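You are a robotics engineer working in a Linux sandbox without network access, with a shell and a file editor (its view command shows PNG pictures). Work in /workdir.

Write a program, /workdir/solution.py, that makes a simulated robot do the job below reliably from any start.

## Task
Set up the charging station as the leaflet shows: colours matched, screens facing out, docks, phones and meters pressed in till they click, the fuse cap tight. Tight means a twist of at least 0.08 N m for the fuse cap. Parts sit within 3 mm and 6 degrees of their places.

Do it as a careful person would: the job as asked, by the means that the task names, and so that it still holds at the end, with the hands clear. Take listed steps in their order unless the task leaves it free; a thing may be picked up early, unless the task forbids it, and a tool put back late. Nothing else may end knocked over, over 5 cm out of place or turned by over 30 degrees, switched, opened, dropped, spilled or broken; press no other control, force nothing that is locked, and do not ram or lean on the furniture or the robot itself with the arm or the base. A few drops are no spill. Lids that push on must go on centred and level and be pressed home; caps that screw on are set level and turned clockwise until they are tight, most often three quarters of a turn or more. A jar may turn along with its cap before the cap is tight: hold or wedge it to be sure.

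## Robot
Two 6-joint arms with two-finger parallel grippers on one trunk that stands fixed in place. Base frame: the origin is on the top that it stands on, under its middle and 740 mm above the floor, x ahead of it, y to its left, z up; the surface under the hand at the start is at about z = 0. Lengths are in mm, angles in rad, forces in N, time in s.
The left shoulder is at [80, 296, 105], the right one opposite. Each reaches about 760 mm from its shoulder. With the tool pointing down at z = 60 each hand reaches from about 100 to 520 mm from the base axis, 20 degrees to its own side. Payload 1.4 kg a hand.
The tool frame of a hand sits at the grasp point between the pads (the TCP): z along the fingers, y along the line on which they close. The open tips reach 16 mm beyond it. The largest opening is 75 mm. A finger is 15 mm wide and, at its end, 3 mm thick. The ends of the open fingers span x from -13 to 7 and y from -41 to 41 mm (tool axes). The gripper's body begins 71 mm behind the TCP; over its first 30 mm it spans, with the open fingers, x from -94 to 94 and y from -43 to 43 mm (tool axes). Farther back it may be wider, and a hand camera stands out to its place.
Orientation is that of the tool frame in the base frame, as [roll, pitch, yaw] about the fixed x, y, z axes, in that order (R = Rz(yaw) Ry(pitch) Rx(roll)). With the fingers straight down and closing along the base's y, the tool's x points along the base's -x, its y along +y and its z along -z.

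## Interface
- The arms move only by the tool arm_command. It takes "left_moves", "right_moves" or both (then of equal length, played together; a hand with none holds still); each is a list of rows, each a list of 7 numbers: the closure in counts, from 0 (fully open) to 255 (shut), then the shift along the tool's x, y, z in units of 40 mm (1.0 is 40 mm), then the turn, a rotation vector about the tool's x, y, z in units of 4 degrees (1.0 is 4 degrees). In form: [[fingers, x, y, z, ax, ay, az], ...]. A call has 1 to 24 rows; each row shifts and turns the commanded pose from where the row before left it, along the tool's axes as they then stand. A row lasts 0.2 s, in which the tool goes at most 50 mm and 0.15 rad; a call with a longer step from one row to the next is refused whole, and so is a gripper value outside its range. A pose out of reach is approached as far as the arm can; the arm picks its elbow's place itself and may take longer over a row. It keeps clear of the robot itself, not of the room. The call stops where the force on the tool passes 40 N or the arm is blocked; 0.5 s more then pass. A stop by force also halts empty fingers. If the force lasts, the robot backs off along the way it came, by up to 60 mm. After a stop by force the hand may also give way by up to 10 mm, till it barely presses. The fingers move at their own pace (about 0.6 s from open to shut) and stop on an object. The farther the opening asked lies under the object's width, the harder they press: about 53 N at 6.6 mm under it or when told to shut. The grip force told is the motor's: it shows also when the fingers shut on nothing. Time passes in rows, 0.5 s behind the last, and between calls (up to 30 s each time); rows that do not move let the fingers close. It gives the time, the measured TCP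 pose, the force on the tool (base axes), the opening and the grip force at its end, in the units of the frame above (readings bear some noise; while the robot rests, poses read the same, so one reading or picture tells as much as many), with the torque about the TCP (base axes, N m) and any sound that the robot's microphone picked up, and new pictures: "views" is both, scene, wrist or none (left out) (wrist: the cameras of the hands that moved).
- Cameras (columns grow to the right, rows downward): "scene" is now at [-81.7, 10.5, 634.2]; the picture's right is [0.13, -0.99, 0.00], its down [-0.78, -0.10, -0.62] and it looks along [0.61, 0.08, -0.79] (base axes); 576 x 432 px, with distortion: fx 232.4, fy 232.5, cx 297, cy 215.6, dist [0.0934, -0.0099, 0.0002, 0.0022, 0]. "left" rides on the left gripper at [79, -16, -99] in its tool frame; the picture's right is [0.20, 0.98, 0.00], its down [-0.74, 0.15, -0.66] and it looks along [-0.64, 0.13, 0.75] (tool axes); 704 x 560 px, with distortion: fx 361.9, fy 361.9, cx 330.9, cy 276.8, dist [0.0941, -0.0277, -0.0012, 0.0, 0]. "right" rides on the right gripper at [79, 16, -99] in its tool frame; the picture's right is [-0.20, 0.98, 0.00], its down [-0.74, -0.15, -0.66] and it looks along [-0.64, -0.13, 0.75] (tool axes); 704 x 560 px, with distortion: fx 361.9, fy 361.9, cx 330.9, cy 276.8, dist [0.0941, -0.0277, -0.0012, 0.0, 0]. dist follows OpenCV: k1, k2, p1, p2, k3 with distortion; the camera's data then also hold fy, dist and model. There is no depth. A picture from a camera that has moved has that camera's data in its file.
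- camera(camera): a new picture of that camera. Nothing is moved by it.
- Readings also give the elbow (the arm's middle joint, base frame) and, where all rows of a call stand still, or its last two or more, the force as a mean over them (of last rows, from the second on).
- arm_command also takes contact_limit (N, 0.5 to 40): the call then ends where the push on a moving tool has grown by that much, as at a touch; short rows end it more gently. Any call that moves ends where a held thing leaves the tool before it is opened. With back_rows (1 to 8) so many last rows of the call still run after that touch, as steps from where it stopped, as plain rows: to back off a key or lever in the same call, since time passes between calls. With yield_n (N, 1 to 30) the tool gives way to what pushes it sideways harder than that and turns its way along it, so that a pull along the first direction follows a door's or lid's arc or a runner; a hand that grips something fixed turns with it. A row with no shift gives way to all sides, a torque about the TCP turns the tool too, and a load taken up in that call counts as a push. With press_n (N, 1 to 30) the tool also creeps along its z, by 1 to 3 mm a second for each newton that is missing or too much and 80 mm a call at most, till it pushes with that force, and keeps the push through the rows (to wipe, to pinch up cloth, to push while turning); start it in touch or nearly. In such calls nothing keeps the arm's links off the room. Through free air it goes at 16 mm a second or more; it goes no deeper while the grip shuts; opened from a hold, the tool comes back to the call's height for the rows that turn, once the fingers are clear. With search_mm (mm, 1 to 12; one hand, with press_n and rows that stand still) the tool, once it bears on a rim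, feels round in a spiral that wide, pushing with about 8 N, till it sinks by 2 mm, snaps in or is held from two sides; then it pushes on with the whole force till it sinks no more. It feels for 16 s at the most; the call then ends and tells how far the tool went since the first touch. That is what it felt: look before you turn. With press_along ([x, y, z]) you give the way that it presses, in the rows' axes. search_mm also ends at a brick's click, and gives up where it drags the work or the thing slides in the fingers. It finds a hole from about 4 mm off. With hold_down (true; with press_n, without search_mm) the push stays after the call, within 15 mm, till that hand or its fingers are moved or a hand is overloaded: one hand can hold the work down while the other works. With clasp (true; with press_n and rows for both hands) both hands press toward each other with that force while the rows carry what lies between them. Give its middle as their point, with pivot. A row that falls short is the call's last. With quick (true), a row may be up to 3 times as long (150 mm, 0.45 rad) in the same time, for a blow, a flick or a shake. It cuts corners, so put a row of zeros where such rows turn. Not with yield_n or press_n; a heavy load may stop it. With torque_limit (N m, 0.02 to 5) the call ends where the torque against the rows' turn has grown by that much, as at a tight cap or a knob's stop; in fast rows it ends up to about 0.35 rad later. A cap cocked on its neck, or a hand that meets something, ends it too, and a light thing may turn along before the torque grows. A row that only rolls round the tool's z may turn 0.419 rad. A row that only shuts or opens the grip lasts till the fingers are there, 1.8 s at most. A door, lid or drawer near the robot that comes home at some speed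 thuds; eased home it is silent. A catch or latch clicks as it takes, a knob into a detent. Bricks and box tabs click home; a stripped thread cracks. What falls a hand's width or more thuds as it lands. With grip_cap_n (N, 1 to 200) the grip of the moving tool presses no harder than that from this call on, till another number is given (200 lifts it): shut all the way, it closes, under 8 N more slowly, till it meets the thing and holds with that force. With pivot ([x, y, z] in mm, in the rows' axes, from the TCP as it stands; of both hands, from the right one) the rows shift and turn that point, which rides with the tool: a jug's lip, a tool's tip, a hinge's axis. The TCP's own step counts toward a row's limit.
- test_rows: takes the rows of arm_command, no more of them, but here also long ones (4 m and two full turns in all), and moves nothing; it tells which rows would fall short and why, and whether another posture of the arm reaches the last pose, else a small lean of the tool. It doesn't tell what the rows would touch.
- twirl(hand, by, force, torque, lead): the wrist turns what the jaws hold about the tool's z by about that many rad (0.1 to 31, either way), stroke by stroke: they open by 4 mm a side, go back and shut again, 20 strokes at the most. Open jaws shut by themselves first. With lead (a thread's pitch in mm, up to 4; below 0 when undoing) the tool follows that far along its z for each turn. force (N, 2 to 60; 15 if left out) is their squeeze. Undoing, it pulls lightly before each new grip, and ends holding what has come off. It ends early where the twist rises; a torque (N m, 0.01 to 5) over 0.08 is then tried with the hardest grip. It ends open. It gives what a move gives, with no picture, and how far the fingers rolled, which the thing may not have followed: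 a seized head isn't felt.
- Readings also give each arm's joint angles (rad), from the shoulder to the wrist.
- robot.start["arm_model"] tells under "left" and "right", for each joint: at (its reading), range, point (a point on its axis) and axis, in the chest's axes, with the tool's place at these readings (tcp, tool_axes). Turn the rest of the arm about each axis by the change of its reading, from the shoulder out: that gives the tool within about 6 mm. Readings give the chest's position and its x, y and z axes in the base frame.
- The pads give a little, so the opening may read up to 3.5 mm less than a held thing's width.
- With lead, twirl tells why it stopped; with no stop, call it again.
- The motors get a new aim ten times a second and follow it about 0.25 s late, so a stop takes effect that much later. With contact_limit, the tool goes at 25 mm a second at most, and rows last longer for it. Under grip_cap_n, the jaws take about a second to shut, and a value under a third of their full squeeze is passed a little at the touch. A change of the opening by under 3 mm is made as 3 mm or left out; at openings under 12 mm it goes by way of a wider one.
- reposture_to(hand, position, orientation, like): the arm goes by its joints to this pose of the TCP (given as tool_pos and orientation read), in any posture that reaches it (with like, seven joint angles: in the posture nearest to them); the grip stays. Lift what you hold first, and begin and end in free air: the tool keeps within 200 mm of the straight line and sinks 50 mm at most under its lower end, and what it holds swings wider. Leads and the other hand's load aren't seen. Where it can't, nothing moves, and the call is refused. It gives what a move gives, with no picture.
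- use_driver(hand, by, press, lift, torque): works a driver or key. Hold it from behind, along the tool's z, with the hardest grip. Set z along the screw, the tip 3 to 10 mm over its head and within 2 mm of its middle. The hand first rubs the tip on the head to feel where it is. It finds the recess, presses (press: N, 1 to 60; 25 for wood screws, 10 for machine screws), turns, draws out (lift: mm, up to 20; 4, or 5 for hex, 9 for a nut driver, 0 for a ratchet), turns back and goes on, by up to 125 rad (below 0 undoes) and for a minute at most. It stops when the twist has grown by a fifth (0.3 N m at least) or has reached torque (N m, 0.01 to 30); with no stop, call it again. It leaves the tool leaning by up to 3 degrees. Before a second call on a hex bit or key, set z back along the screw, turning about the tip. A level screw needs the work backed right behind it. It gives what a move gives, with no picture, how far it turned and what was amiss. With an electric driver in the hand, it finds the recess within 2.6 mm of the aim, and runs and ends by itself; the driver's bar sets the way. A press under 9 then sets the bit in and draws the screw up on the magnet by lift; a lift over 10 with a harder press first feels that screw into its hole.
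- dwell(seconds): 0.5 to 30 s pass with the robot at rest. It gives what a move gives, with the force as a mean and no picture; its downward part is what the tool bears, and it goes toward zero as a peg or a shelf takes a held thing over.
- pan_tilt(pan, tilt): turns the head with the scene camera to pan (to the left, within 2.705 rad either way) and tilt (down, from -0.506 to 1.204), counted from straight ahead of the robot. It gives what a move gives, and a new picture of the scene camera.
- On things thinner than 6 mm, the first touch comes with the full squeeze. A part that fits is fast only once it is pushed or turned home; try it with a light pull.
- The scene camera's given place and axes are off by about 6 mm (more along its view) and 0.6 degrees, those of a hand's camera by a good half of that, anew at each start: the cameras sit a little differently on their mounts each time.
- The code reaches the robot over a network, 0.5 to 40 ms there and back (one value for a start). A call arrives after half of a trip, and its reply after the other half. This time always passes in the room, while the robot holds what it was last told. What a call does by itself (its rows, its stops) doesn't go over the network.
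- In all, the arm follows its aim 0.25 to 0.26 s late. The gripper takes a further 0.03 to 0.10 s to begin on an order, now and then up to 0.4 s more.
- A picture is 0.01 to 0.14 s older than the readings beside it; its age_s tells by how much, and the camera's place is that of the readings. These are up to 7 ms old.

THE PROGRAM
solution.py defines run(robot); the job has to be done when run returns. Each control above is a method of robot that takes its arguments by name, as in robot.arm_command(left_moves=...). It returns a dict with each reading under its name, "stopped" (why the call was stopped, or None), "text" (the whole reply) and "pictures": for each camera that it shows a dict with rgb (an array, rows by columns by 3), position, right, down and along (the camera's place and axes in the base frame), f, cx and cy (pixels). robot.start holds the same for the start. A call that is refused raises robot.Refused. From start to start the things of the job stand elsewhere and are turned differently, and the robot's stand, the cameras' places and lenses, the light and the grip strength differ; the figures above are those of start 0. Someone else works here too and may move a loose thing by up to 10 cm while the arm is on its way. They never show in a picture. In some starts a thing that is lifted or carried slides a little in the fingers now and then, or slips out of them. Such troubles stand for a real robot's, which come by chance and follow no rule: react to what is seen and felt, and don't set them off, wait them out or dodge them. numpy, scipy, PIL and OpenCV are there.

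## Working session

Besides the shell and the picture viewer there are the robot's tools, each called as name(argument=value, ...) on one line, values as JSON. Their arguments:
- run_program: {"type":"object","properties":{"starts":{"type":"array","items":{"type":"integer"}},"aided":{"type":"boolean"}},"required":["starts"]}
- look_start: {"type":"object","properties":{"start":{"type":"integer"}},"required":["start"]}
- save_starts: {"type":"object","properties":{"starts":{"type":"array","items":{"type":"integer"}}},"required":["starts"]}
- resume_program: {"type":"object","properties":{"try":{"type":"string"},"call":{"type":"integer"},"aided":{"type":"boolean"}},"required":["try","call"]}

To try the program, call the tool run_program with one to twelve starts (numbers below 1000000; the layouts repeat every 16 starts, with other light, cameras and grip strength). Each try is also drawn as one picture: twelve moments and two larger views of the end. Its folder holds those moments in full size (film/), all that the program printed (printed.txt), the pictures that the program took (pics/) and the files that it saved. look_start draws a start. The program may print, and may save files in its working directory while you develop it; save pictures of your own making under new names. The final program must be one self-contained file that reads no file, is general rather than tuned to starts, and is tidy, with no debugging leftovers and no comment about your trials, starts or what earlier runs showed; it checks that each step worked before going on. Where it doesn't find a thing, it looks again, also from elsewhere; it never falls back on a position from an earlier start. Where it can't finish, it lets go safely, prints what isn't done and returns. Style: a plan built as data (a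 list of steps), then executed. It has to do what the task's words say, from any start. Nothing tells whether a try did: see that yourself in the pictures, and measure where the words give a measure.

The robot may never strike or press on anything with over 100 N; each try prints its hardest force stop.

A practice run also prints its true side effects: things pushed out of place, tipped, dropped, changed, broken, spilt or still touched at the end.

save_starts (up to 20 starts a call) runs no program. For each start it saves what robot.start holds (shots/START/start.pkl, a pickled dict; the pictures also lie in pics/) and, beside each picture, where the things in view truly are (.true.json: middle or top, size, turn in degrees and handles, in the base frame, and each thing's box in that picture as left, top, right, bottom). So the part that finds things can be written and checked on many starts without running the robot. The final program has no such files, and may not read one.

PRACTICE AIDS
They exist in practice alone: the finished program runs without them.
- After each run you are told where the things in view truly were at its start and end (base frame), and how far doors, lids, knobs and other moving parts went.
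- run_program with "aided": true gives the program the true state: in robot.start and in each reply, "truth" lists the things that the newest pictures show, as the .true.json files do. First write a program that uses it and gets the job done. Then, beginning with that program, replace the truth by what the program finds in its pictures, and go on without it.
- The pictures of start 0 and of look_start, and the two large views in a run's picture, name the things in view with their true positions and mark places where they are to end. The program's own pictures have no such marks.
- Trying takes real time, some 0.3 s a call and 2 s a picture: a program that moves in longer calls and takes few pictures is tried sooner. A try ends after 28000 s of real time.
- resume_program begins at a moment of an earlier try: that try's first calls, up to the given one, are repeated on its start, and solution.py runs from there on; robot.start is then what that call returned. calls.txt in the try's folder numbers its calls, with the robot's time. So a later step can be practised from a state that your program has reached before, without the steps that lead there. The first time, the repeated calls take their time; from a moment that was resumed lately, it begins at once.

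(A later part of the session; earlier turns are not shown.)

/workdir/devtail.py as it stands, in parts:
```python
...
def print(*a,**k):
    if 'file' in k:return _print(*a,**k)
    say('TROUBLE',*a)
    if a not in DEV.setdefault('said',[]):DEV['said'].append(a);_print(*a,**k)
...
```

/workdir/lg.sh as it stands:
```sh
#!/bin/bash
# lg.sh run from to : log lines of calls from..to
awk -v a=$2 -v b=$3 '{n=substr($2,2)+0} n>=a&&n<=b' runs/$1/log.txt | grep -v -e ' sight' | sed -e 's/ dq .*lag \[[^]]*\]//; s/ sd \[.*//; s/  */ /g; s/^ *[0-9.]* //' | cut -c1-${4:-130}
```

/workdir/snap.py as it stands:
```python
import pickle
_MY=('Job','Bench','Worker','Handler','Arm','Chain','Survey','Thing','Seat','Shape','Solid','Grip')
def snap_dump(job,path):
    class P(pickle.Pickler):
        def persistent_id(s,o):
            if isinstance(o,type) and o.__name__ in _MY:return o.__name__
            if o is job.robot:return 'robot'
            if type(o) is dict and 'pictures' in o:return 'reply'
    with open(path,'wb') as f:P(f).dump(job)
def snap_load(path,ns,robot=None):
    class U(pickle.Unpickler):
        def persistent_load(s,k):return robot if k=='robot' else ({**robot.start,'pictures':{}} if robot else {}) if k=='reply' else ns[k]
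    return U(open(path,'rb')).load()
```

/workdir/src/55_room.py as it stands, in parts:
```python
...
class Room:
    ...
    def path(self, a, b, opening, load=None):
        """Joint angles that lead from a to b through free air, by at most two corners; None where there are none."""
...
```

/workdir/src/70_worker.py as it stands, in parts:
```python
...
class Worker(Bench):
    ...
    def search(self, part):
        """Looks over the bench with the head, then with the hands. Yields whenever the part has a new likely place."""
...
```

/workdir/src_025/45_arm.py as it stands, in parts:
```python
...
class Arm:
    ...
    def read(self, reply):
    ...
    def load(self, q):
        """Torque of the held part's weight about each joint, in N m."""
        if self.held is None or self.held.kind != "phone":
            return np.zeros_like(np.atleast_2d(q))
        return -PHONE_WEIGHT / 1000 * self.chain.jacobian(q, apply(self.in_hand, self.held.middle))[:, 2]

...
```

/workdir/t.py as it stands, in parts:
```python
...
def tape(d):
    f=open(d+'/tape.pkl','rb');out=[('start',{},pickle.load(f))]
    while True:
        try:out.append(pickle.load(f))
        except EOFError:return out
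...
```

```bash
cd /workdir && cat t.py; cat > /tmp/c1.py <<'E'
import sys,pickle,re
sys.path.insert(0,'/workdir')
import numpy as np
for d in sys.argv[1:]:
    log=open(f'/workdir/runs/{d}/log.txt').read()
    a=int(re.search(r'#(\d+) STEP the fuse cap',log).group(1));m=re.search(r'#(\d+) STEP fetching',log);b=int(m.group(1)) if m else 200
    t=re.search(r'#(\d+) STEP tightening',log);t=int(t.group(1)) if t else 0
    f=open(f'/workdir/runs/{d}/tape.pkl','rb');pickle.load(f);out=[]
    for n in range(1,min(b,200)+1):
        name,k,r=pickle.load(f)
        if n>=a+8:
            for th in r.get('truth') or []:
                if 'cap' in th.get('name',''): out.append('%d:%.1f/%s'%(n,th['centre'][2],th.get('tilt')))
    print(d,t,' '.join(out[:40]))
    print('   turns',[round(float(x)) for x in re.findall(r'STROKE \((?:np.float64\()?([-\d.]+)',log)])
E
python /tmp/c1.py 027_start3{3,4,5,6,7} 027_start4{2,4,5,6,7} | cut -c1-420
```

```text
from dev import *
from snap import *
import pickle
def tape(d):
    f=open(d+'/tape.pkl','rb');out=[('start',{},pickle.load(f))]
    while True:
        try:out.append(pickle.load(f))
        except EOFError:return out
if __name__=='__main__':
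  tp=tape('runs/020_start37')
  j=snap_load('runs/020_start37/snap/40.pkl',globals());a=j.arms[1]
  for n in (36,37,38,44,45,52,53):
    a.read(tp[n][2]);T=a.tool
    print(n,'F',a.force,tp[n][2]['right_moment'],'clear %.1f'%j.room(a).clearance(a.angles,33,without=[j.cap])[0],[round(float(j.room(a).distance(T[None],b,[j.cap])[0]),1) for b in hand_balls('right',33)])
    if n in(36,37):
      for r in j.rests:print('   ',apply(inv(T)@r.T,[(0,-25,85),(0,25,85)]).round().tolist())
027_start33 485 
   turns []
027_start34 66 
   turns [140, 140, 140, 140, 140, 139, 140, 98, 1]
027_start35 238 
   turns [140, 121, 140, 140, 140, 140, 140, 127, 8]
027_start36 60 
   turns [140, 140, 140, 139, 140, 140, 140, 105, 94, 17]
027_start37 57 
   turns [139, 140, 140, 140, 140, 140, 140, 97, 6]
027_start42 55 
   turns [140, 140, 140, 139, 140, 140, 140, 106, 1]
027_start44 64 
   turns [140, 140, 140, 140, 140, 140, 140, 119, 7]
027_start45 80 
   turns [140, 140, 140, 140, 140, 140, 140, 97, 55, 17]
027_start46 65 
   turns [130, 130, 130, 7, 130, 130, 130, 130, 130, 38, 1]
027_start47 506 160:50.0/31 161:50.0/31 162:50.0/31 163:50.0/31 164:50.0/31 165:50.0/31 166:50.0/31 167:50.0/31 168:50.0/31 169:50.0/31 170:50.0/31
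   turns []
```

```bash
cd /workdir && ./lg.sh 027_start47 30 66 140 | grep -v -e 'fit station' | sed -n 1,70p
```

```text
#30 move r 0.25 err [ 0.09 -0.2 0.95] 
#30 fit fuse ok 40 0.88 [ 0.43 -0.21 0.36 -0.78 -2.09 0.11]
#30 STEP the fuse cap
#32 move r 1.0 err [ 2.45 -0.96 0.35] 
#34 move l 1.0 err [ 2.04 -0.02 1.49] 
#34 fit fuse cap ok 54 0.89 [ 2.91 -0.34 -1.07 -0.13 -0.85 -0.02]
#34 ROUTE fuse cap [250.04 204.8 0.33] 0 [('left', 't16 z17 w22', array([395.98, 15.8 ]))]
#36 move l 1.0 err [ 1.24 -1.22 1.19] 
#36 fit fuse cap ok 74 1.00 [-0.21 0.12 0.32 -0.26 0.48 0.1 ]
#37 move l 0.3 err [ 1.47 -0.25 1.58] 
#37 fit fuse cap ok 87 1.00 [ 0.12 0.1 0.64 -0.08 -0.04 0.46]
#38 move l 0.2 err [ 0.49 -0.51 0.55] 
#39 fingers 0 20.7 58.7
#40 move l 0.15 err [ 1.96 -1.02 2.05] 
#40 held True 50 0.98 [-0.13 0.34 0.31 0.37 -0.2 -0.26]
#42 move l 0.7 err [ 0.82 0.81 -1.18] 
#42 held True 50 1.00 [ 0. -0.01 0.13 -0.03 -0.81 -0.18]
#42 miss [-0.34 0.68 25.55 0.27 -0.08 -0.06] depth 13.5 F [-2.4 3.7 -0.8]
#44 move l 0.2 err [ 0.39 -0.21 1.39] 
#45 move l 0.1 err [ 1.5 -1.23 3.45] 
#45 held True 50 0.98 [-0.11 -0.06 0.11 -0.09 -0.34 -0.01]
#45 miss [ 2.35 -0.09 24.34 0.06 -0.62 -0.12] depth 13.5 F [ 2.7 -1.7 1.1]
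#46 lower [ 0.61 -0.54 -1.22] F [-2.3 3.5 0.6]
#46 held False 50 0.40 [ 0.43 0.29 -1.1 -0.57 -1.34 0.37]
#46 miss [ 0.88 -0.04 2.38 -0.24 2.17 -0.08] depth 13.5 F [-2.3 3.5 0.6]
#47 wiggle 4.0 [ 1.74 1.24 -0.06] F [ 1. -2.2 2.8] 
#47 held False 51 0.45 [-0.34 -0.01 -0.48 0.29 0.1 -0.15]
#47 miss [ 0.87 0.13 2.37 -0.21 2.12 -0.12] depth 13.5 F [ 1. -2.2 2.8]
#48 wiggle 8.0 [ 0.21 0.55 -1.02] F [-2.3 0.3 3.9] 
#48 held False 49 0.43 [ 0.15 0.17 -0.74 -0.15 -0.43 0.12]
#48 miss [ 0.98 0.13 2.13 -0.2 1.98 -0.56] depth 13.5 F [-2.3 0.3 3.9]
#50 move l 0.2 err [ 1.71 -2.22 2.8 ] 
#51 move l 0.1 err [-0.08 -1.45 1.19] 
#51 held True 52 0.92 [ 0.22 0.2 -0.79 0.85 -0.99 -0.33]
#51 miss [ 0.81 1. 19.6 0.57 -0.63 0.11] depth 13.5 F [ 3.4 -2.6 1.5]
#54 lower [ 0.6 -0.04 -2.18] F [-3. 1.7 1.6]
#54 held True 16 0.81 [ 7.03 -0.28 -3.23 -0.9 -15.08 -0.93]
#54 miss [ 7.29 0.08 -1.42 -0.49 -13.03 -0.95] depth 13.5 F [-3. 1.7 1.6]
#57 move l 0.2 err [ 56.7 -49.92 -2.21] 
#59 move l 0.1 err [ 50.03 -41.64 -1.37] 
#59 held True 47 0.94 [-3.69 0.27 3.82 0.81 4.59 -0.07]
#59 miss [ 60.02 5.68 21.59 0.94 -11.21 -1.27] depth 13.5 F [ 0.8 -1.3 -0.8]
#60 move l 0.1 err [10.45 -9.53 -1.38] 
#60 held True 48 0.96 [-0.41 0.63 0.36 1.47 1.28 -0.25]
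#60 miss [12.99 0.76 18.63 0.95 -2.09 0.12] depth 13.5 F [ 4.2 -2.9 0.9]
#61 move l 0.1 err [ 3.23 -2.78 -0.71] 
#61 held True 47 0.85 [ 0.11 0.52 -0.16 0.71 0.79 0.13]
#61 miss [ 4.35 -0.26 19.69 0.62 -0.24 -0.06] depth 13.5 F [ 3.9 -3.2 1.7]
```

```bash
cd /workdir && cat > /tmp/c2.py <<'E'
import sys,pickle,re
import numpy as np
np.set_printoptions(precision=2,suppress=True,linewidth=200)
d,side,a,b=sys.argv[1],sys.argv[2],int(sys.argv[3]),int(sys.argv[4])
f=open(f'/workdir/runs/{d}/tape.pkl','rb');pickle.load(f)
for n in range(1,b+1):
    name,k,r=pickle.load(f)
    if n>=a: print(n,name,len(k.get(side+'_moves',[])),np.array(r[side+'_joint angles'])[[0,1,3,4,5,6]],np.array(r[side+'_tool_pos']).round(),r[side+'_finger_gap'],np.array(r[side+'_contact_force']),r['stopped'] or '')
E
python /tmp/c2.py 027_start47 left 50 66; sed -n '/^class Chain/,$p' src/40_chain.py
```

```text
50 arm_command 5 [ 0.72  0.6   1.13  1.15  1.58 -0.03] [393.  14.  98.] 19.9 [ 1.7 -1.2  0. ] 
51 arm_command 4 [ 0.72  0.6   1.18  1.12  1.58 -0.03] [391.  14.  88.] 19.9 [ 3.4 -2.6  1.5] 
52 arm_command 2 [ 0.72  0.6   1.18  1.12  1.57 -0.03] [391.  14.  88.] 19.9 [-0.1  0.8 -0.4] 
53 arm_command 2 [ 0.72  0.6   1.18  1.12  1.57 -0.03] [391.  14.  88.] 19.9 [-1.   0.3 -0.8] 
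54 arm_command 5 [ 0.72  0.65  1.17  1.11  1.58 -0.03] [391.  14.  70.] 20.3 [-3.   1.7  1.6] 
55 reposture_to 0 [ 0.72  0.64  1.18  1.11  1.58 -0.03] [391.  14.  70.] 19.9 [ 0.1 -0.7  1.1] 
56 arm_command 24 [ 0.73  1.02  0.4   1.53  1.6  -0.01] [422. -15.  94.] 19.9 [-2.9  3.3 -0.8] 
57 arm_command 6 [ 0.73  1.07  0.3   1.51  1.6  -0.  ] [437. -28.  95.] 19.9 [-0.8  1.7 -0.7] 
58 arm_command 24 [ 0.73  1.07  0.31  1.51  1.6  -0.01] [436. -25.  93.] 19.9 [ 0.8 -0.2 -0.7] 
59 arm_command 4 [ 0.73  1.06  0.35  1.51  1.61 -0.01] [433. -22.  90.] 19.9 [ 0.8 -1.3 -0.8] 
60 arm_command 19 [0.73 0.93 0.6  1.52 1.61 0.01] [399.   5.  89.] 19.9 [ 4.2 -2.9  0.9] 
61 arm_command 5 [0.72 0.9  0.65 1.52 1.59 0.01] [395.  11.  90.] 19.9 [ 3.9 -3.2  1.7] 
62 arm_command 2 [0.72 0.9  0.65 1.53 1.6  0.01] [395.  12.  90.] 19.9 [ 0.6 -0.6 -0.3] 
63 arm_command 2 [0.72 0.9  0.65 1.53 1.6  0.01] [394.  11.  90.] 19.9 [ 0.5 -0.6  0.5] 
64 arm_command 2 [0.73 0.9  0.65 1.53 1.6  0.01] [394.  11.  90.] 19.9 [ 0.9 -1.  -0.3] 
65 arm_command 2 [0.73 0.9  0.65 1.53 1.61 0.01] [394.  11.  90.] 19.9 [-2.6  1.3 -1.2] 
66 arm_command 2 [0.72 0.9  0.65 1.53 1.6  0.01] [394.  11.  91.] 19.9 [ 1.4 -1.5  0.3] 
class Chain:
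    """The six joints of one arm. Every method takes a stack of joint angles or poses."""

    def __init__(self, start, side):
        model = start["arm_model"][side]
        axes, origin = np.array(start["chest axes"]), np.array(start["chest position"])
        self.home, self.range = np.array(model["at"])[JOINTS], np.array(model["range"])[JOINTS]
        self.points = np.array(model["point"])[JOINTS] @ axes + origin
        self.axes = unit(np.array(model["axis"])[JOINTS] @ axes)
        self.tool = pose(np.array(model["tcp"]) @ axes + origin,
                         Rotation.from_matrix((np.array(model["tool_axes"]) @ axes).T).as_matrix())
        p, a = self.points, self.axes
        wrist = p[5] + a[5] * ((p[4] - p[5]) @ a[5])
        self.wrist, self.roll_axis = apply(inv(self.tool), wrist), a[5] @ self.tool[:3, :3]
        self.bearing = np.arctan2(-a[1, 0], a[1, 1])
        self.links = [self.in_plane(v, self.bearing) for v in np.diff([*p[:4], wrist], axis=0)]
        self.bend_axis = self.in_plane(a[4], self.bearing)
        self.handed = np.sign(np.cross(a[1], a[5]) @ a[4])

    @staticmethod
    def in_plane(v, bearing):
        return v[..., 0] * np.cos(bearing) + v[..., 1] * np.sin(bearing) - 1j * v[..., 2]

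    def forward(self, q):
        """The tool's poses, and a point on each joint's axis with that axis."""
        q = np.atleast_2d(q)
        R, shift, points, axes = np.eye(3)[None], np.zeros((1, 3)), [], []
        for p, a, angle in zip(self.points, self.axes, (q - self.home).T):
            at = R @ p + shift
            R = R @ rot(a, angle)
            shift = at - R @ p
            points.append(R @ p + shift)
            axes.append(R @ a)
        T = np.tile(np.eye(4), (len(q), 1, 1))
        T[:, :3, :3], T[:, :3, 3] = R, shift
        return T @ self.tool, np.stack(points, 1), np.stack(axes, 1)

    def jacobian(self, q, at=(0, 0, 0)):
        """Shift of a point of the tool and turn of the tool, in base axes, for each joint."""
        T, points, axes = self.forward(q)
        lever = (T[:, :3, :3] @ np.asarray(at, float) + T[:, :3, 3])[:, None] - points
        return np.concatenate([np.cross(axes, lever), axes], 2).transpose(0, 2, 1)

    def own_weight(self, q):
        """Torque of the arm's weight about each joint, in N m."""
        T, p, axes = self.forward(q)
        on_tool = [T[:, :3, :3] @ v + T[:, :3, 3] for v in (self.wrist, self.wrist * (1, 1, 0.55))]
        masses = zip((1.3, 1.0, 0.45, 0.4, 0.7), [(p[:, 1] + p[:, 2]) / 2, (p[:, 2] + p[:, 3]) / 2, p[:, 4], *on_tool])
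        return sum((np.cross(centre[:, None] - p, -9.81e-3 * kg * Z) * axes).sum(2) * (np.arange(6) <= k + 1)
                   for k, (kg, centre) in enumerate(masses))

    def inverse(self, T):
        """Joint angles, elbow up, and by how much they stay within their ranges (below 0: out of reach)."""
        T = np.reshape(T, (-1, 4, 4))
        R, a = T[:, :3, :3], self.axes
        shoulder, upper, fore, hand = self.links
        wrist = T[:, :3, 3] + R @ self.wrist - self.points[0]
        bearing = np.arctan2(wrist[:, 1], wrist[:, 0])
        across = np.stack([-np.sin(bearing), np.cos(bearing), 0 * bearing], 1)
        pitch = np.angle(self.in_plane(self.handed * np.cross(across, R @ self.roll_axis), bearing) / self.bend_axis)
        span = self.in_plane(wrist, bearing) - hand * np.exp(1j * pitch) - shoulder
        cosine = (abs(span) ** 2 - abs(upper) ** 2 - abs(fore) ** 2) / (2 * abs(upper * fore))
        crook = np.arccos(np.clip(cosine, -1, 1))
        elbow = crook - np.angle(fore / upper)
        lift = np.angle(span / (upper + fore * np.exp(1j * elbow)))
        swing = bearing - self.bearing
        rest = (rot(Z, swing) @ rot(a[1], pitch)).transpose(0, 2, 1) @ R @ self.tool[:3, :3].T
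        v = rest @ a[5]
        bend = np.arctan2(v @ np.cross(a[4], a[5]), v @ a[5])
        v = rot(a[4], -bend) @ rest @ a[4]
        roll = np.arctan2(v @ np.cross(a[5], a[4]), v @ a[4])
        q = self.home + np.stack([swing * a[0, 2], lift, elbow, pitch - lift - elbow, bend, roll], 1)
        q = self.range.mean(1) + wrap(q - self.range.mean(1))
        return q, np.minimum(self.margin(q), 0.4 * (crook - STRAIGHT) + np.minimum(1 - abs(cosine), 0))

    def margin(self, q):
        return np.minimum(q - self.range[:, 0], self.range[:, 1] - q).min(-1)


def tool_axes(yaw, tilt):
    """Fingers down, heading along yaw and tipped forward by tilt (both in degrees)."""
    return rot(Z, np.radians(yaw)) @ rot(Y, -np.radians(tilt)) @ DOWN
```

```bash
cd /workdir && grep -e STEP -e ROUTE -e TROUBLE -e TEXT runs/027_start33/log.txt | sed -n 7,46p | cut -c1-220 | sed 's/  */ /g'
```

```text
 64.6 #33 ROUTE fuse cap [ 406.93 -387.48 0.52] 0 [('right', 't16 z17 w22', array([ 446.85, -184.73]))]
 195.4 #119 TROUBLE the fuse cap did not go into its seat; trying another way
 200.7 #122 TEXT arm_command stopped in row 11 (right hand): the held thing left the tool; the commanded pose is now the measured one ['stopped in row 11 (right hand): the held thing left the tool; the commanded pose 
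 200.7 #122 TROUBLE the fuse cap: the fuse cap slipped out of the hand
 447.3 #235 TROUBLE the fuse cap: the fuse cap was not found
 447.3 #235 TROUBLE the fuse cap: no fuse cap got into its seat
 447.3 #235 STEP the fuse cap
 707.6 #356 TROUBLE the fuse cap: the fuse cap was not found
 707.6 #356 TROUBLE the fuse cap: no fuse cap got into its seat
 707.6 #356 TROUBLE the fuse cap: no fuse cap got into its seat
 707.6 #356 STEP the fuse cap
 988.9 #485 TROUBLE the fuse cap: the fuse cap was not found
 988.9 #485 TROUBLE the fuse cap: no fuse cap got into its seat
 988.9 #485 TROUBLE the fuse cap: no fuse cap got into its seat
 988.9 #485 STEP tightening the fuse cap
 988.9 #485 TROUBLE tightening the fuse cap: the fuse cap is not on the holder
 988.9 #485 TROUBLE tightening the fuse cap: the fuse cap is not on the holder
 988.9 #485 TROUBLE tightening the fuse cap: the fuse cap is not on the holder
 988.9 #485 STEP tightening the fuse cap
 988.9 #485 TROUBLE tightening the fuse cap: the fuse cap is not on the holder
 988.9 #485 TROUBLE tightening the fuse cap: the fuse cap is not on the holder
 988.9 #485 TROUBLE tightening the fuse cap: the fuse cap is not on the holder
 988.9 #485 STEP tightening the fuse cap
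 988.9 #485 TROUBLE tightening the fuse cap: the fuse cap is not on the holder
 988.9 #485 TROUBLE tightening the fuse cap: the fuse cap is not on the holder
 988.9 #485 TROUBLE tightening the fuse cap: the fuse cap is not on the holder
 988.9 #485 STEP fetching the red dock
 988.9 #485 STEP fetching the yellow dock
 988.9 #485 STEP fetching the green dock
 988.9 #485 STEP fetching the blue dock
 988.9 #485 STEP the red bay's back rest
 988.9 #485 ROUTE back rest [ 379.13 -271.89 7.94] -12 [('right', 't48 z68 w50', array([458.28, 116.07]))]
1034.0 #495 TROUBLE the red bay's back rest: the back rest was not where it had been
1034.0 #495 ROUTE back rest [ 377.16 -272.38 9.24] -12 [('right', 't48 z54 w50', array([458.3 , 116.11]))]
1070.0 #520 STEP the yellow bay's back rest
1070.0 #520 ROUTE back rest [ 464.24 -291.41 9.1 ] -12 [('right', 't36 z68 w50', array([459.79, 37.37]))]
1185.8 #546 TROUBLE the yellow bay's back rest: the back rest was not where it had been
1185.8 #546 ROUTE back rest [ 418.99 -279.87 12.1 ] -11 [('right', 't32 z68 w50', array([459.75, 37.27]))]
1249.9 #559 TROUBLE the yellow bay's back rest: the back rest was not where it had been
1249.9 #559 ROUTE back rest [ 507.62 -299.51 11.28] -11 [('right', 't40 z68 w50', array([459.58, 37.54]))]
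```

```bash
cd /workdir && ./lg.sh 027_start33 486 496 130 | head -40; cat > /tmp/c3.py <<'E'
import sys,pickle,re
import numpy as np
d,pat,a,b=sys.argv[1],sys.argv[2],int(sys.argv[3]),int(sys.argv[4])
f=open(f'/workdir/runs/{d}/tape.pkl','rb');r=pickle.load(f);last={}
for n in range(0,b+1):
    if n:
        try:name,k,r=pickle.load(f)
        except EOFError:break
    for th in r.get('truth') or []:
        if re.search(pat,th['name']):
            v=np.r_[th['centre'],th.get('yaw') or 0,th.get('tilt') or 0];key=th['name']
            seen=last.setdefault(key,[])
            if not any(abs(v-s).max()<2.5 for s in seen):
                seen.append(v)
                if n>=a:print(n,key,v.round().astype(int).tolist())
E
python /tmp/c3.py 027_start33 'rest|rack' 0 600 | head -30
```

```text
#487 move l 1.0 err [-0.33 1.18 -0.55] 
#489 move r 1.0 err [0.8 0.78 0.61] 
#489 fit station ok 68 0.82 [-0.3 -0.11 -0.97 -0.02 0.08 0.12]
#489 fit rest rack NO 34 0.24 [-0.04 0.07 0.04 -0. -0. -0.06]
#489 fit back rest NO 60 0.27 [-1.03 1.84 3.34 -0. 0.57 -0.54]
#489 fit back rest NO 45 0.31 [ 0.13 1.68 -4.77 -3.11 -6.87 0.36]
#489 fit back rest NO 47 0.21 [ 0.17 3.05 3.42 -1.19 3.71 0.2 ]
#489 fit back rest NO 133 0.12 [-0.15 2.83 2.31 -2.01 4.79 -0.4 ]
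#489 fit rest rack NO 21 0.52 [3.74 0.8 0.15 0.03 0.07 0.03]
#489 fit rest rack NO 20 0.15 [ 2.53 11.06 -0.27 -0.25 -0.32 3.09]
#489 fit rest rack NO 50 0.04 [ 5.67 -34.33 0.85 -0.08 0.22 6.82]
#491 move r 1.0 err [ 0.53 -0.29 -0.18] 
#491 fit station ok 410 0.93 [-0.29 -0.35 -0.89 -0.13 0.19 -0.14]
#491 fit rest rack ok 119 0.88 [-1.09 -0.67 1.42 0.02 0.42 -0.03]
#491 fit back rest NO 69 0.23 [ 0.41 -1.9 0.32 2.19 4.6 0.12]
#491 fit back rest NO 51 0.22 [ 0.68 0.65 2.65 -1.74 8.44 0.66]
#491 fit back rest NO 40 0.38 [ 0.55 0.45 2.05 1.39 5.71 -0.43]
#491 fit back rest NO 110 0.35 [ 0.84 2.45 -0.55 -8.67 3.36 0.58]
#491 fit rest rack ok 113 0.86 [-0.09 -0.02 0.05 -0.03 0.06 0.01]
#491 fit rest rack ok 119 0.88 [-0.1 -0.03 0.24 -0.08 0.07 0.01]
#491 fit back rest NO 63 0.24 [ 0.27 -1.52 0.25 1.81 3.26 0.18]
#491 fit back rest NO 51 0.22 [ 0.61 0.37 2.2 -1.15 7.56 0.57]
#491 fit back rest NO 38 0.29 [ 0.44 2.06 2.44 -1.68 3.73 -0.01]
#491 fit back rest NO 113 0.62 [ 2.52 0.9 3.05 -10.9 0.9 1.2 ]
#493 move r 1.0 err [0.35 0.63 0.56] 
#493 fit station ok 223 0.85 [-0.17 -0.53 -0.58 -0.11 0.08 0.13]
#493 fit rest rack ok 126 0.99 [ 1.03 -0.48 -0.6 -0.04 0.16 0.01]
#493 fit back rest NO 85 0.55 [ 1.7 3.42 1.7 -9.18 -0.04 1.81]
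#493 fit back rest NO 55 0.38 [ 0.7 -2.3 0.28 3.52 8.45 0.19]
#493 fit back rest NO 52 0.29 [ 0.74 -1.68 0.54 1.22 6.56 -0.03]
#493 fit back rest NO 78 0.40 [ 2.14 0.71 0.4 -2.54 -6.73 -2.25]
#493 fit rest rack ok 125 0.99 [-0.03 -0.02 0.05 -0.01 0.04 0.01]
#493 fit rest rack ok 125 0.99 [-0.03 -0.02 0.06 -0.03 0.1 0.01]
#493 fit back rest NO 80 0.44 [ 0.83 2.8 0.45 -7.09 -1.52 0.62]
#493 fit back rest NO 55 0.35 [ 0.85 -2.09 0.29 2.97 8.48 -0.07]
#493 fit back rest NO 52 0.31 [ 0.8 -1.51 0.55 1.05 6.83 -0.11]
#493 fit back rest NO 78 0.38 [ 1.85 0.91 0.34 -2.72 -6.52 -1.98]
#495 move r 1.0 err [-0.03 0.33 -1.2 ] 
#495 fit station NO 93 0.65 [-0.11 -0.21 -0.7 0.04 0.15 -0.01]
#495 fit rest rack ok 130 0.88 [-0.81 0.85 0.4 0.12 0.59 -0.04]
0 back rest [374, -277, 51, -103, 0]
0 back rest [417, -286, 51, -103, 0]
0 back rest [460, -296, 51, -103, 0]
0 back rest [503, -306, 51, -103, 0]
122 back rest [364, -320, 61, -103, 48]
122 back rest [407, -330, 61, -103, 48]
122 back rest [454, -343, 60, -105, 53]
122 back rest [493, -349, 61, -103, 48]
123 back rest [362, -329, 59, -103, 57]
123 back rest [405, -338, 59, -103, 57]
123 back rest [452, -351, 58, -106, 61]
123 back rest [491, -358, 59, -103, 57]
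124 back rest [376, -270, 56, -103, 13]
124 back rest [417, -279, 56, -103, 12]
124 back rest [462, -304, 55, -104, 14]
124 back rest [504, -298, 56, -103, 13]
502 back rest [375, -271, 85, -102, 11]
503 back rest [375, -271, 97, -102, 11]
505 back rest [460, 110, 93, -90, 1]
507 back rest [458, 112, 90, -89, 1]
508 back rest [459, 112, 82, -90, 0]
511 back rest [459, 109, 80, -90, 1]
514 back rest [460, 111, 72, -90, 1]
515 back rest [460, 110, 59, -90, 0]
566 back rest [407, -280, 65, -103, 13]
566 back rest [452, -304, 68, -103, 11]
566 back rest [498, -299, 71, -102, 13]
567 back rest [402, -280, 81, -104, 13]
567 back rest [448, -304, 84, -104, 11]
567 back rest [494, -300, 87, -102, 14]
```

```bash
cd /workdir && grep -e STEP -e ROUTE -e TROUBLE -e TEXT runs/027_start35/log.txt | cut -c1-200 | sed 's/  */ /g' | uniq | awk '{n=substr($2,2)+0} n>=238' | head -48; python /tmp/c3.py 027_start35 'dock|meter|rack' 0 1500 | head -50
```

```text
 395.6 #238 STEP tightening the fuse cap
 433.0 #253 TEXT arm_command stopped in row 24 (right hand): the torque grew by the amount asked; the commanded pose is now the measured one ['stopped in row 24 (right hand): the torque grew by the
 552.4 #302 TEXT arm_command stopped in row 3 (right hand): the torque grew by the amount asked; the commanded pose is now the measured one ['stopped in row 3 (right hand): the torque grew by the a
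 564.9 #308 TEXT arm_command stopped in row 7 (right hand): the torque grew by the amount asked; the commanded pose is now the measured one ['stopped in row 7 (right hand): the torque grew by the a
 567.4 #310 STEP fetching the red dock
 567.4 #310 STEP fetching the yellow dock
 567.4 #310 STEP fetching the green dock
 578.6 #315 ROUTE green dock [512.98 112.95 0.59] 92 [('left', 't16 z25 w28', array([298.17, 266.4 ])), ('left', 't32 z25 w40', array([439.42, 57.62]))]
 601.9 #319 TROUBLE fetching the green dock: the green dock was not where it had been
 601.9 #319 ROUTE green dock [509.15 116.71 1.47] 92 [('left', 't20 z25 w28', array([145.34, 58.71])), ('left', 't32 z25 w28', array([436.85, 60.15]))]
 634.8 #335 STEP fetching the blue dock
 634.8 #335 STEP the red bay's back rest
 634.8 #335 ROUTE back rest [ 375.04 -254.83 7.55] 0 [('right', 't28 z68 w50', array([456.48, -17.1 ])), ('left', 't32 z68 w50', array([452.72, 216.87]))]
 679.3 #360 ROUTE back rest [456.4 -17.41 16.42] 1 [('left', 't32 z68 w50', array([452.62, 216.6 ]))]
 718.7 #382 STEP the yellow bay's back rest
 718.7 #382 ROUTE back rest [ 418.97 -254.91 7.24] 1 [('right', 't52 z54 w50', array([453.79, 138.57]))]
 760.2 #406 STEP the green bay's back rest
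 760.2 #406 ROUTE back rest [ 462.42 -255.78 7.44] 0 [('right', 't36 z68 w50', array([454.26, 59.71]))]
 796.7 #429 STEP the blue bay's back rest
 796.7 #429 ROUTE back rest [ 506.42 -255.85 7.22] 0 [('right', 't32 z68 w50', array([455.62, -18.35]))]
 827.9 #450 STEP the red dock
 836.8 #454 ROUTE red dock [192.12 157.73 2.48] -58 [('right', 't24 z25 w40', array([ 217.9 , -152.35])), ('left', 't32 z25 w40', array([431.67, 215.22]))]
 876.9 #473 ROUTE red dock [ 200.05 -153.34 7.87] -72 [('left', 't24 z25 w28', array([292.95, 267.52])), ('left', 't32 z25 w40', array([431.75, 215.08]))]
 919.8 #491 ROUTE red dock [291.94 266.66 1.66] 40 [('left', 't32 z25 w40', array([431.44, 215.46]))]
 950.2 #511 TEXT arm_command None ['heard: snap']
 955.5 #515 STEP the yellow dock
1121.4 #564 TROUBLE the yellow dock: the yellow dock was not found
1121.4 #564 TROUBLE the yellow dock: no yellow dock got into its seat
1121.4 #564 STEP the green dock
1121.4 #564 ROUTE green dock [144.55 61.12 1.54] 1 [('left', 't24 z25 w28', array([292.09, 268.11])), ('left', 't36 z25 w40', array([433.79, 59.76]))]
1147.2 #579 ROUTE green dock [290.61 269.13 1.45] 40 [('left', 't36 z25 w40', array([433.71, 59.76]))]
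1176.8 #598 TEXT arm_command None ['heard: snap']
1182.0 #602 STEP the blue dock
1185.9 #604 ROUTE blue dock [288.6 142.64 1.05] 92 [('left', 't32 z25 w40', array([141.88, -91.82])), ('right', 't32 z25 w40', array([435.17, -18.16]))]
1213.3 #618 ROUTE blue dock [142.25 -91.3 1.71] 40 [('right', 't32 z25 w40', array([435.21, -18.25]))]
1225.7 #623 TROUBLE the blue dock: the blue dock has moved
1225.7 #623 ROUTE blue dock [110.29 -14.02 2.24] 38 [('left', 't44 z25 w40', array([191.96, 88.1 ])), ('left', 't28 z25 w40', array([435.21, -18.25]))]
1259.8 #640 ROUTE blue dock [191.54 88.5 1.44] 40 [('left', 't28 z25 w40', array([191.89, 88.13])), ('left', 't28 z25 w40', array([435.15, -18.21]))]
1278.8 #654 ROUTE blue dock [191.68 88.61 1.46] 39 [('left', 't28 z25 w40', array([191.89, 88.12])), ('left', 't28 z25 w40', array([435.15, -18.22]))]
1297.2 #668 ROUTE blue dock [191.92 88.57 1.44] 39 [('left', 't28 z25 w40', array([191.9 , 88.11])), ('left', 't28 z25 w40', array([435.15, -18.23]))]
1315.5 #682 ROUTE blue dock [191.34 88.74 1.43] 39 [('left', 't28 z25 w40', array([191.92, 88.1 ])), ('left', 't28 z25 w40', array([435.17, -18.25]))]
1334.4 #696 ROUTE blue dock [191.63 88.81 1.45] 39 [('left', 't28 z25 w40', array([191.93, 88.08])), ('left', 't28 z25 w40', array([435.18, -18.27]))]
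1354.4 #711 ROUTE blue dock [192.07 88.92 1.41] 39 [('left', 't28 z25 w40', array([191.95, 88.05])), ('left', 't28 z25 w40', array([435.19, -18.3 ]))]
1374.3 #726 ROUTE blue dock [192.14 89.09 1.42] 40 [('left', 't28 z25 w40', array([191.96, 88.02])), ('left', 't28 z25 w40', array([435.19, -18.33]))]
1395.0 #742 TROUBLE the blue dock: no blue dock got into its seat
1395.0 #742 ROUTE blue dock [191.79 89.41 1.42] 39 [('left', 't28 z25 w40', array([191.98, 87.99])), ('left', 't28 z25 w40', array([435.2 , -18.37]))]
1414.3 #757 ROUTE blue dock [191.51 87.27 1.29] 39 [('left', 't28 z25 w40', array([191.98, 88. ])), ('left', 't28 z25 w40', array([435.21, -18.36]))]
1432.7 #771 ROUTE blue dock [191.94 88.5 1.35] 40 [('left', 't28 z25 w40', array([191.99, 87.98])), ('left', 't28 z25 w40', array([435.21, -18.38]))]
0 red dock [200, 158, 14, -149, 3]
0 plug-in meter [282, 2, 41, -81, 0]
0 yellow dock [212, 5, 15, 89, 6]
0 plug-in meter [290, -45, 41, -81, 0]
0 green dock [511, 110, 15, 2, 0]
0 plug-in meter [298, -93, 41, -81, 0]
0 blue dock [296, 140, 15, 0, 0]
0 plug-in meter [306, -140, 41, -81, 0]
132 plug-in meter [224, -8, 36, -81, 66]
132 plug-in meter [230, -54, 16, -83, 109]
132 plug-in meter [239, -103, 17, -81, 106]
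139 plug-in meter [244, -149, 16, -84, 107]
326 green dock [510, 108, 26, 1, 1]
327 green dock [509, 109, 68, 1, 1]
329 green dock [149, 66, 33, -93, 2]
331 green dock [153, 63, 16, -91, 2]
334 green dock [152, 62, 13, -91, 0]
462 red dock [202, 159, 22, -150, 3]
463 red dock [201, 159, 33, -150, 3]
465 red dock [222, -154, 37, -132, 1]
468 red dock [219, -151, 33, -132, 9]
470 red dock [195, -154, 21, -160, 22]
470 plug-in meter [240, -148, 15, -86, 107]
479 red dock [194, -156, 21, -159, 25]
481 red dock [193, -151, 20, -160, 20]
482 red dock [193, -151, 31, -160, 20]
484 red dock [304, 236, 40, -58, 2]
485 red dock [304, 262, 37, -51, 2]
486 red dock [303, 265, 21, -51, 0]
488 red dock [301, 265, 16, -51, 2]
498 red dock [300, 264, 25, -51, 0]
500 red dock [425, 209, 87, -90, 1]
502 red dock [439, 209, 65, -90, 1]
503 red dock [439, 209, 56, -90, 1]
506 red dock [440, 210, 46, -90, 2]
507 red dock [440, 210, 43, -90, 1]
570 green dock [150, 64, 24, -90, 0]
571 green dock [149, 65, 36, -90, 0]
573 green dock [304, 261, 44, -52, 1]
574 green dock [301, 267, 21, -51, 0]
576 green dock [300, 266, 16, -51, 2]
585 green dock [299, 268, 24, -51, 0]
586 green dock [298, 268, 35, -51, 0]
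588 green dock [423, 55, 91, -90, 2]
590 green dock [438, 57, 61, -90, 3]
591 green dock [440, 55, 56, -90, 3]
593 green dock [440, 54, 45, -90, 4]
594 green dock [440, 54, 43, -90, 1]
610 blue dock [297, 140, 25, 1, 0]
611 blue dock [297, 140, 36, 1, 0]
```

```bash
cd /workdir && cat runs/027_start36/printed.txt | head; ./lg.sh 027_start36 440 452 150 | grep -v 'fit station' | head -50; python /tmp/c2.py 027_start36 left 445 452;  python /tmp/c3.py 027_start36 'red phone' 0 460 | head
```

```text
the green dock: the green dock slipped out of the hand
LOST green dock [204. 264.  43.] #318
the red phone: the red phone slipped out of the hand
LOST red phone [409. 354.  47.] #450
the red phone: the red phone was not found
the red phone: no red phone got into its seat
not done: the red phone
clock 1056 calls 591 cpu 101
#440 press 4.0 [-1.72 -0.23 -0.86] F [-1.2 0.7 1.8] 
#440 held True 456 0.75 [ 0.16 -0.09 -0.15 -0.11 0.03 0.08]
#440 fit back rest ok 97 0.93 [-1.37 0.81 -0.81 0.26 0.31 -0.13]
#440 fit back rest ok 75 0.80 [-0.16 -0.11 -0.18 -0.01 -0.03 0.06]
#440 fit back rest ok 89 0.88 [ 0.09 -0.31 -0.73 -0.18 0.03 0.6 ]
#440 fit green dock ok 28 1.00 [ 0.04 -0.14 0.18 0.26 0.02 -0.1 ]
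#440 miss [-0.16 -0.19 0.42 -0.18 0.02 -0.06] depth 6.4 F [-1.2 0.7 1.8]
#442 fingers 69.3 69.4 0.1
#443 move l 0.25 err [ 0.92 -0.48 -0.2 ] 
#443 fit green phone ok 339 0.98 [-0.04 -0.29 0.96 -0.14 -0.17 -0.3 ]
#443 fit back rest ok 76 0.92 [-0.1 0.25 0.1 -0. 0.41 -0.16]
#443 fit back rest ok 64 0.94 [ 0.43 -0.16 0.58 0.16 -0.5 0.37]
#443 fit back rest ok 46 1.00 [ 0.81 0.01 0.48 0.14 1.24 -0.69]
#443 fit green phone ok 338 0.98 [-0.35 -0.13 -0.03 -0.04 0.06 -0.13]
#443 STEP the red phone
#443 ROUTE red phone [403.71 353.64 7.46] 7 [('left', 't28 z102 w58', array([469.19, 249.33]))]
#445 move l 1.0 err [0.23 0.47 0.51] 
#445 fit back rest NO 17 1.00 [-1.34 -1.63 -0.13 0.18 -0.07 -0.15]
#445 fit back rest ok 72 0.72 [-3.45 0.92 -3.78 0.79 0.24 0.33]
#445 fit phone rack ok 30 0.83 [ 0.15 0.43 1.1 0.19 -0.1 -0.6 ]
#445 fit yellow phone ok 84 1.00 [ 1.09 -0.12 1. -0.08 -0.08 -0.25]
#445 fit blue phone ok 116 1.00 [ 1.06 -0.37 -0.08 -0.28 0.32 0.59]
#445 fit red phone ok 317 1.00 [ 1.21 0.08 -0.07 0.03 -0.12 0.09]
#446 move l 0.3 err [-0.05 -0.7 -0.46] 
#446 fit red phone ok 413 0.98 [-0.94 -0.05 -0.58 -0.09 0.41 -0.41]
#447 move l 0.2 err [-0.11 -0.83 -0.67] 
#448 fingers 0 57.3 50.3
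#449 TEXT arm_command stopped in row 7 (left hand): the held thing left the tool; the commanded pose is now the measured one ['stopped in row 7 (left 
#449 TROUBLE the red phone: the red phone slipped out of the hand
#450 fingers 69.3 69.8 0.0
#450 LOST red phone [409.28 354.35 46.52]
#450 TROUBLE the red phone: the red phone was not found
#450 TROUBLE the red phone: no red phone got into its seat
#450 STEP the blue phone
#450 ROUTE blue phone [455.31 359.42 7.38] 7 [('left', 't32 z102 w58', array([463.2 , 15.37]))]
#452 move l 1.0 err [ 1.72 -0.43 0.19] 
#452 fit back rest ok 47 0.98 [-0.9 0.71 -0.87 0.35 -0.07 -0.03]
#452 fit phone rack NO 23 0.57 [-0.78 -0.54 -0.71 0.02 0.22 0.03]
#452 fit yellow phone ok 109 1.00 [-0.06 -0.68 -0.99 0.01 -0.19 -0.8 ]
#452 fit blue phone ok 316 0.68 [-0.41 0.26 -0.24 0.21 -0.11 -0.53]
445 arm_command 11 [-0.18  0.    1.68  1.04  1.59 -0.01] [381. 361. 164.] 69.4 [2.3 0.4 0.7] 
446 arm_command 7 [-0.17 -0.01  1.89  0.85  1.6  -0.02] [379. 359. 112.] 69.4 [0.1 0.2 1.7] 
447 arm_command 2 [-0.17  0.    1.9   0.84  1.59 -0.02] [380. 360. 107.] 69.4 [-0.9 -0.3  2.1] 
448 arm_command 1 [-0.17  0.01  1.9   0.83  1.59 -0.02] [381. 361. 106.] 57.3 [-0.6  0.1  3.8] 
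449 arm_command 7 [-0.17 -0.01  1.77  0.95  1.59 -0.02] [384. 362. 145.] 0.0 [ 0.7 -0.9 -1.8] stopped in row 7 (left hand): the held thing left the tool; the commanded pose is now the measured one
450 arm_command 1 [-0.17 -0.01  1.77  0.95  1.59 -0.02] [384. 361. 146.] 69.8 [ 0.4  0.  -0.2] 
451 reposture_to 0 [-0.17 -0.01  1.77  0.95  1.59 -0.02] [384. 361. 146.] 69.8 [ 0.7 -0.2  0.1] 
452 arm_command 5 [-0.16  0.15  1.55  0.97  1.6   0.  ] [434. 366. 161.] 69.8 [-2.7 -0.7 -1.5] 
0 red phone [382, 363, 70, -83, 0]
```

```bash
cd /workdir && for f in runs/0{1[5-9],2[0-7]}_start*/log.txt; do grep -H -m3 'TEXT.*left the tool' $f | while read l; do n=$(echo "$l" | sed 's/.*#\([0-9]*\) .*/\1/'); echo -n "$(dirname $f | sed 's/runs.//') #$n "; awk -v n=$n '{k=substr($2,2)+0} k<=n&&/ROUTE/{r=$4" "$5} k<n&&/fingers 0 /{g=k} k>=n&&/LOST/&&!s{s=$0} END{print r, "grip at #"g, substr(s,index(s,"LOST"))}' $f; done; done | cut -c1-150
```

```text
019_start6 #500 blue dock grip at #496 LOST blue dock [200.01 -56.23 104.15]
022_start34 #349 blue dock grip at #345 LOST blue dock [278.13 282.23  26.61]
022_start44 #281 yellow dock grip at #278 LOST yellow dock [346.15 114.34  64.89]
022_start46 #323 yellow dock grip at #319 LOST yellow dock [282.71 355.04  62.64]
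026_start40 #242 green dock grip at #240 LOST green dock [208.84 117.89  35.92]
027_start33 #122 fuse cap grip at #38 LOST fuse cap [ 431.22 -339.37   42.  ]
027_start33 #569 back rest grip at #565 LOST back rest [456.39  32.3   52.81]
027_start36 #317 green dock grip at #313 LOST green dock [203.75 263.56  43.19]
027_start36 #449 red phone grip at #448 LOST red phone [409.28 354.35  46.52]
```

```bash
cd /workdir && cat runs/027_start42/printed.txt | head -20; grep -e STEP -e ROUTE -e TROUBLE -e TEXT runs/027_start42/log.txt | cut -c1-200 | sed 's/  */ /g' | uniq | awk '/STEP the (red|green|blue|yellow) phone/{f=1} f' | head -30
```

```text
the green phone: the fingers missed the green phone
the green phone: no grip was found for the green phone
the blue phone did not go into its seat; trying another way
the way to the seat of the blue phone is blocked; trying another way
the blue phone: the blue phone was not found
the blue phone: no blue phone got into its seat
the yellow phone: the yellow phone was not where it had been
not done: the blue phone
clock 1548 calls 865 cpu 195
 698.6 #377 STEP the green phone
 698.6 #377 ROUTE green phone [289.46 300.82 8.46] -8 [('left', 't40 z88 w58', array([457.48, -47.03]))]
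 711.0 #385 TROUBLE the green phone: the fingers missed the green phone
 715.9 #388 TROUBLE the green phone: no grip was found for the green phone
 715.9 #388 STEP the red phone
 715.9 #388 ROUTE red phone [340.38 292.78 8.33] -7 [('left', 't28 z102 w58', array([457.87, 108.95]))]
 747.7 #406 TEXT arm_command None ['heard: snap']
 753.7 #410 STEP the blue phone
 753.7 #410 ROUTE blue phone [391.64 285.08 7.87] -7 [('left', 't24 z102 w58', array([340.17, 293.1 ])), ('left', 't60 z102 w58', array([ 457.07, -124.99]))]
 784.0 #431 ROUTE blue phone [339.93 292.55 8.24] -8 [('left', 't60 z102 w58', array([ 456.99, -124.97]))]
 925.8 #528 TROUBLE the blue phone did not go into its seat; trying another way
1102.4 #627 TROUBLE the blue phone did not go into its seat; trying another way
1102.4 #627 TROUBLE the way to the seat of the blue phone is blocked; trying another way
1129.2 #640 ROUTE blue phone [ 155.98 -228.05 1.2 ] -90 [('left', 't56 z74 w58', array([ 456.98, -125.15]))]
1158.2 #649 TROUBLE the blue phone: the blue phone was not found
1158.2 #649 TROUBLE the blue phone: no blue phone got into its seat
1158.2 #649 STEP the yellow phone
1158.2 #649 ROUTE yellow phone [443.78 278.55 7.6 ] -9 [('left', 't32 z102 w58', array([457.21, 30.91]))]
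1217.6 #662 TROUBLE the yellow phone: the yellow phone was not where it had been
1217.6 #662 ROUTE yellow phone [360.59 300.88 8.28] -10 [('left', 't28 z102 w58', array([457.18, 30.88]))]
1245.9 #676 TEXT arm_command None ['heard: snap']
1254.2 #682 STEP the green phone
1254.2 #682 ROUTE green phone [206.57 325.22 9.16] -9 [('left', 't12 z102 w58', array([360.7 , 300.32])), ('left', 't40 z88 w58', array([457.23, -47.35]))]
1283.5 #700 ROUTE green phone [360.6 299.59 7.6 ] -9 [('left', 't40 z88 w58', array([457.23, -47.43]))]
1314.6 #716 TEXT arm_command None ['heard: snap']
1320.0 #720 STEP the blue phone
1335.4 #726 TROUBLE the blue phone: the blue phone was not found
1335.4 #726 TROUBLE the blue phone: no blue phone got into its seat
1335.4 #726 STEP the blue phone
1350.2 #732 TROUBLE the blue phone: the blue phone was not found
```

```bash
cd /workdir && ./lg.sh 027_start42 378 388 130 | grep -v -e 'fit station' -e 'back rest' | head -32; ./lg.sh 027_start42 432 470 130 | grep -v -e 'fit ' | head -60
```

```text
#379 move r 1.0 err [0.44 0.22 2.59] 
#381 move l 1.0 err [0.12 0.69 0.12] 
#381 fit phone rack ok 24 1.00 [-0.19 -0.79 0.44 0.06 -0.12 -0.35]
#381 fit red phone ok 94 0.71 [ 0.34 -0.8 0.05 -0.6 0.24 0.82]
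#381 fit yellow phone ok 56 1.00 [ 1.11 0.15 1.5 0.29 -1.48 0.19]
#381 fit blue phone ok 66 0.89 [ 0.48 -0.95 -0.02 -0.35 0.36 0.41]
#381 fit green phone ok 292 0.94 [-0.35 0.58 0.31 0.21 -4.45 -0.01]
#382 move l 0.3 err [ 1.2 -0.12 9.41] out of reach
#382 fit green phone ok 409 0.90 [-0.52 -0.32 0.08 -0.12 0.94 0.05]
#383 move l 0.2 err [ 1.44 -0.14 14.56] out of reach
#385 fingers 69 69.1 0.1
#385 TROUBLE the green phone: the fingers missed the green phone
#386 move l 0.3 err [0.68 0.02 0.24] 
#388 move l 1.0 err [ 0.51 0.24 -0.01] 
#388 fit phone rack ok 113 1.00 [ 0.68 -0.04 -0.57 0.1 0.32 -0.31]
#388 fit red phone ok 148 0.82 [-0.33 0.4 0.21 0.28 -0.14 0.29]
#388 fit yellow phone ok 59 0.98 [ 0.42 0.26 0.5 0.09 -0.11 -0.29]
#388 fit blue phone ok 100 0.81 [ 0.18 -0.64 -0.15 -0.48 0.5 0.48]
#388 fit green phone ok 268 0.96 [-0.08 0.22 -0.3 0.07 -0.21 -0.31]
#388 TROUBLE the green phone: no grip was found for the green phone
#388 TROUBLE the green phone: no grip was found for the green phone
#388 STEP the red phone
#388 ROUTE red phone [340.38 292.78 8.33] -7 [('left', 't28 z102 w58', array([457.87, 108.95]))]
#433 move l 1.0 err [ 0.54 -0.02 1.01] 
#434 move l 0.3 err [ 0.94 -0.39 -0.6 ] 
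#435 move l 0.2 err [1.41 0.41 0.32] 
#436 fingers 0 57.5 54.6
#437 move l 0.15 err [1.88 0.03 0.53] 
#437 held True 156 0.72 [-29.04 -3.81 5.4 -1.91 16.44 3.1 ]
#439 move l 0.7 err [ 1.33 -3.81 9.69] 
#439 held False 386 0.51 [16.33 1.17 0.01 0.82 -8.69 -1.43]
#439 miss [-12.86 -2.63 52.43 -1.26 -0.66 0.07] depth 6.4 F [-0.7 1.7 -0.8]
#441 move l 0.2 err [-1.84 1.78 -2.59] 
#442 move l 0.1 err [-0.59 -0.06 2.1 ] 
#442 held False 383 0.54 [15.01 2.54 -0.23 1.7 -8.17 -1.46]
#442 miss [-0.04 0.24 15.64 0.19 -0.01 0.08] depth 6.4 F [-0.8 -0.4 0.1]
#444 lower [ 0.54 -1.04 -1.12] F [ 0. 1.9 -0.1]
#444 held True 367 0.58 [15.88 2.43 -0.02 1.68 -8.61 -1.79]
#444 miss [16.06 2.51 4.33 2.66 -8.1 -1.78] depth 6.4 F [ 0. 1.9 -0.1]
#446 move l 0.2 err [ 5.37 -0.71 4.42] 
#447 move l 0.1 err [ 6.21 -2.84 4.32] 
#447 held True 374 0.67 [ 9.45 -0.75 0.95 -0.22 -5.79 -1.31]
#447 miss [15.35 -4.27 19.38 -1.83 -6.99 -0.4 ] depth 6.4 F [ 2.5 -0.2 -0.2]
#448 move l 0.1 err [11.17 -5.48 8.16] 
#448 held True 386 0.70 [ 0.76 -0.02 0.09 0.07 -0.59 -0.29]
#448 miss [11.01 -8.9 24.45 -2.82 -2.6 0.59] depth 6.4 F [ 0.3 4.4 -2.8]
#449 move l 0.1 err [10.55 -9.27 10.69] 
#449 held True 392 0.70 [ 0.2 0.01 0.04 0.06 -0.21 -0.14]
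#449 miss [10.69 -9.08 24.49 -2.71 -2.41 0.69] depth 6.4 F [ 1.3 4.3 -3.6]
#456 lower [11.76 -3.78 4.12] F [-0.6 0.3 -1. ]
#456 held True 386 0.65 [-1.32 -0.49 -0.12 -0.46 1.62 1.64]
#456 miss [10.15 -4.43 10.49 -2.58 1.36 0.81] depth 6.4 F [-0.6 0.3 -1. ]
#458 move l 0.2 err [10.99 3.2 3.8 ] 
#459 move l 0.1 err [11.4 -0.29 6.51] 
#459 held True 384 0.69 [-0.85 -0.47 -0.11 -0.43 1.02 0.7 ]
#459 miss [ 9.57 -0.89 19.04 -1.46 -0.74 1.33] depth 6.4 F [ 5.6 -4.4 0.5]
#460 move l 0.1 err [10.02 -0.74 5.66] 
#460 held True 387 0.68 [ 0.13 -0.02 -0.03 -0.13 0.21 0.52]
#460 miss [ 9.57 -0.88 18.96 -1.46 -1.11 1.01] depth 6.4 F [ 4.5 -6.1 0.3]
#461 move l 0.1 err [ 9.38 -0.78 4.39] 
#461 held True 386 0.69 [-0.24 -0.06 -0.02 -0.13 0.34 0.24]
#461 miss [ 9.19 -0.92 18.72 -1.3 -0.98 1.02] depth 6.4 F [2.1 0.8 0.5]
#468 lower [10.14 -2.08 6.15] F [-0.6 0.3 -0.9]
#468 held True 385 0.72 [ 1.52 0.41 0.07 0.15 -0.7 0.76]
#468 miss [10.05 -1.09 12.32 -1.99 0.63 0.51] depth 6.4 F [-0.6 0.3 -0.9]
#470 move l 0.2 err [10.85 1. 6.83] 
```

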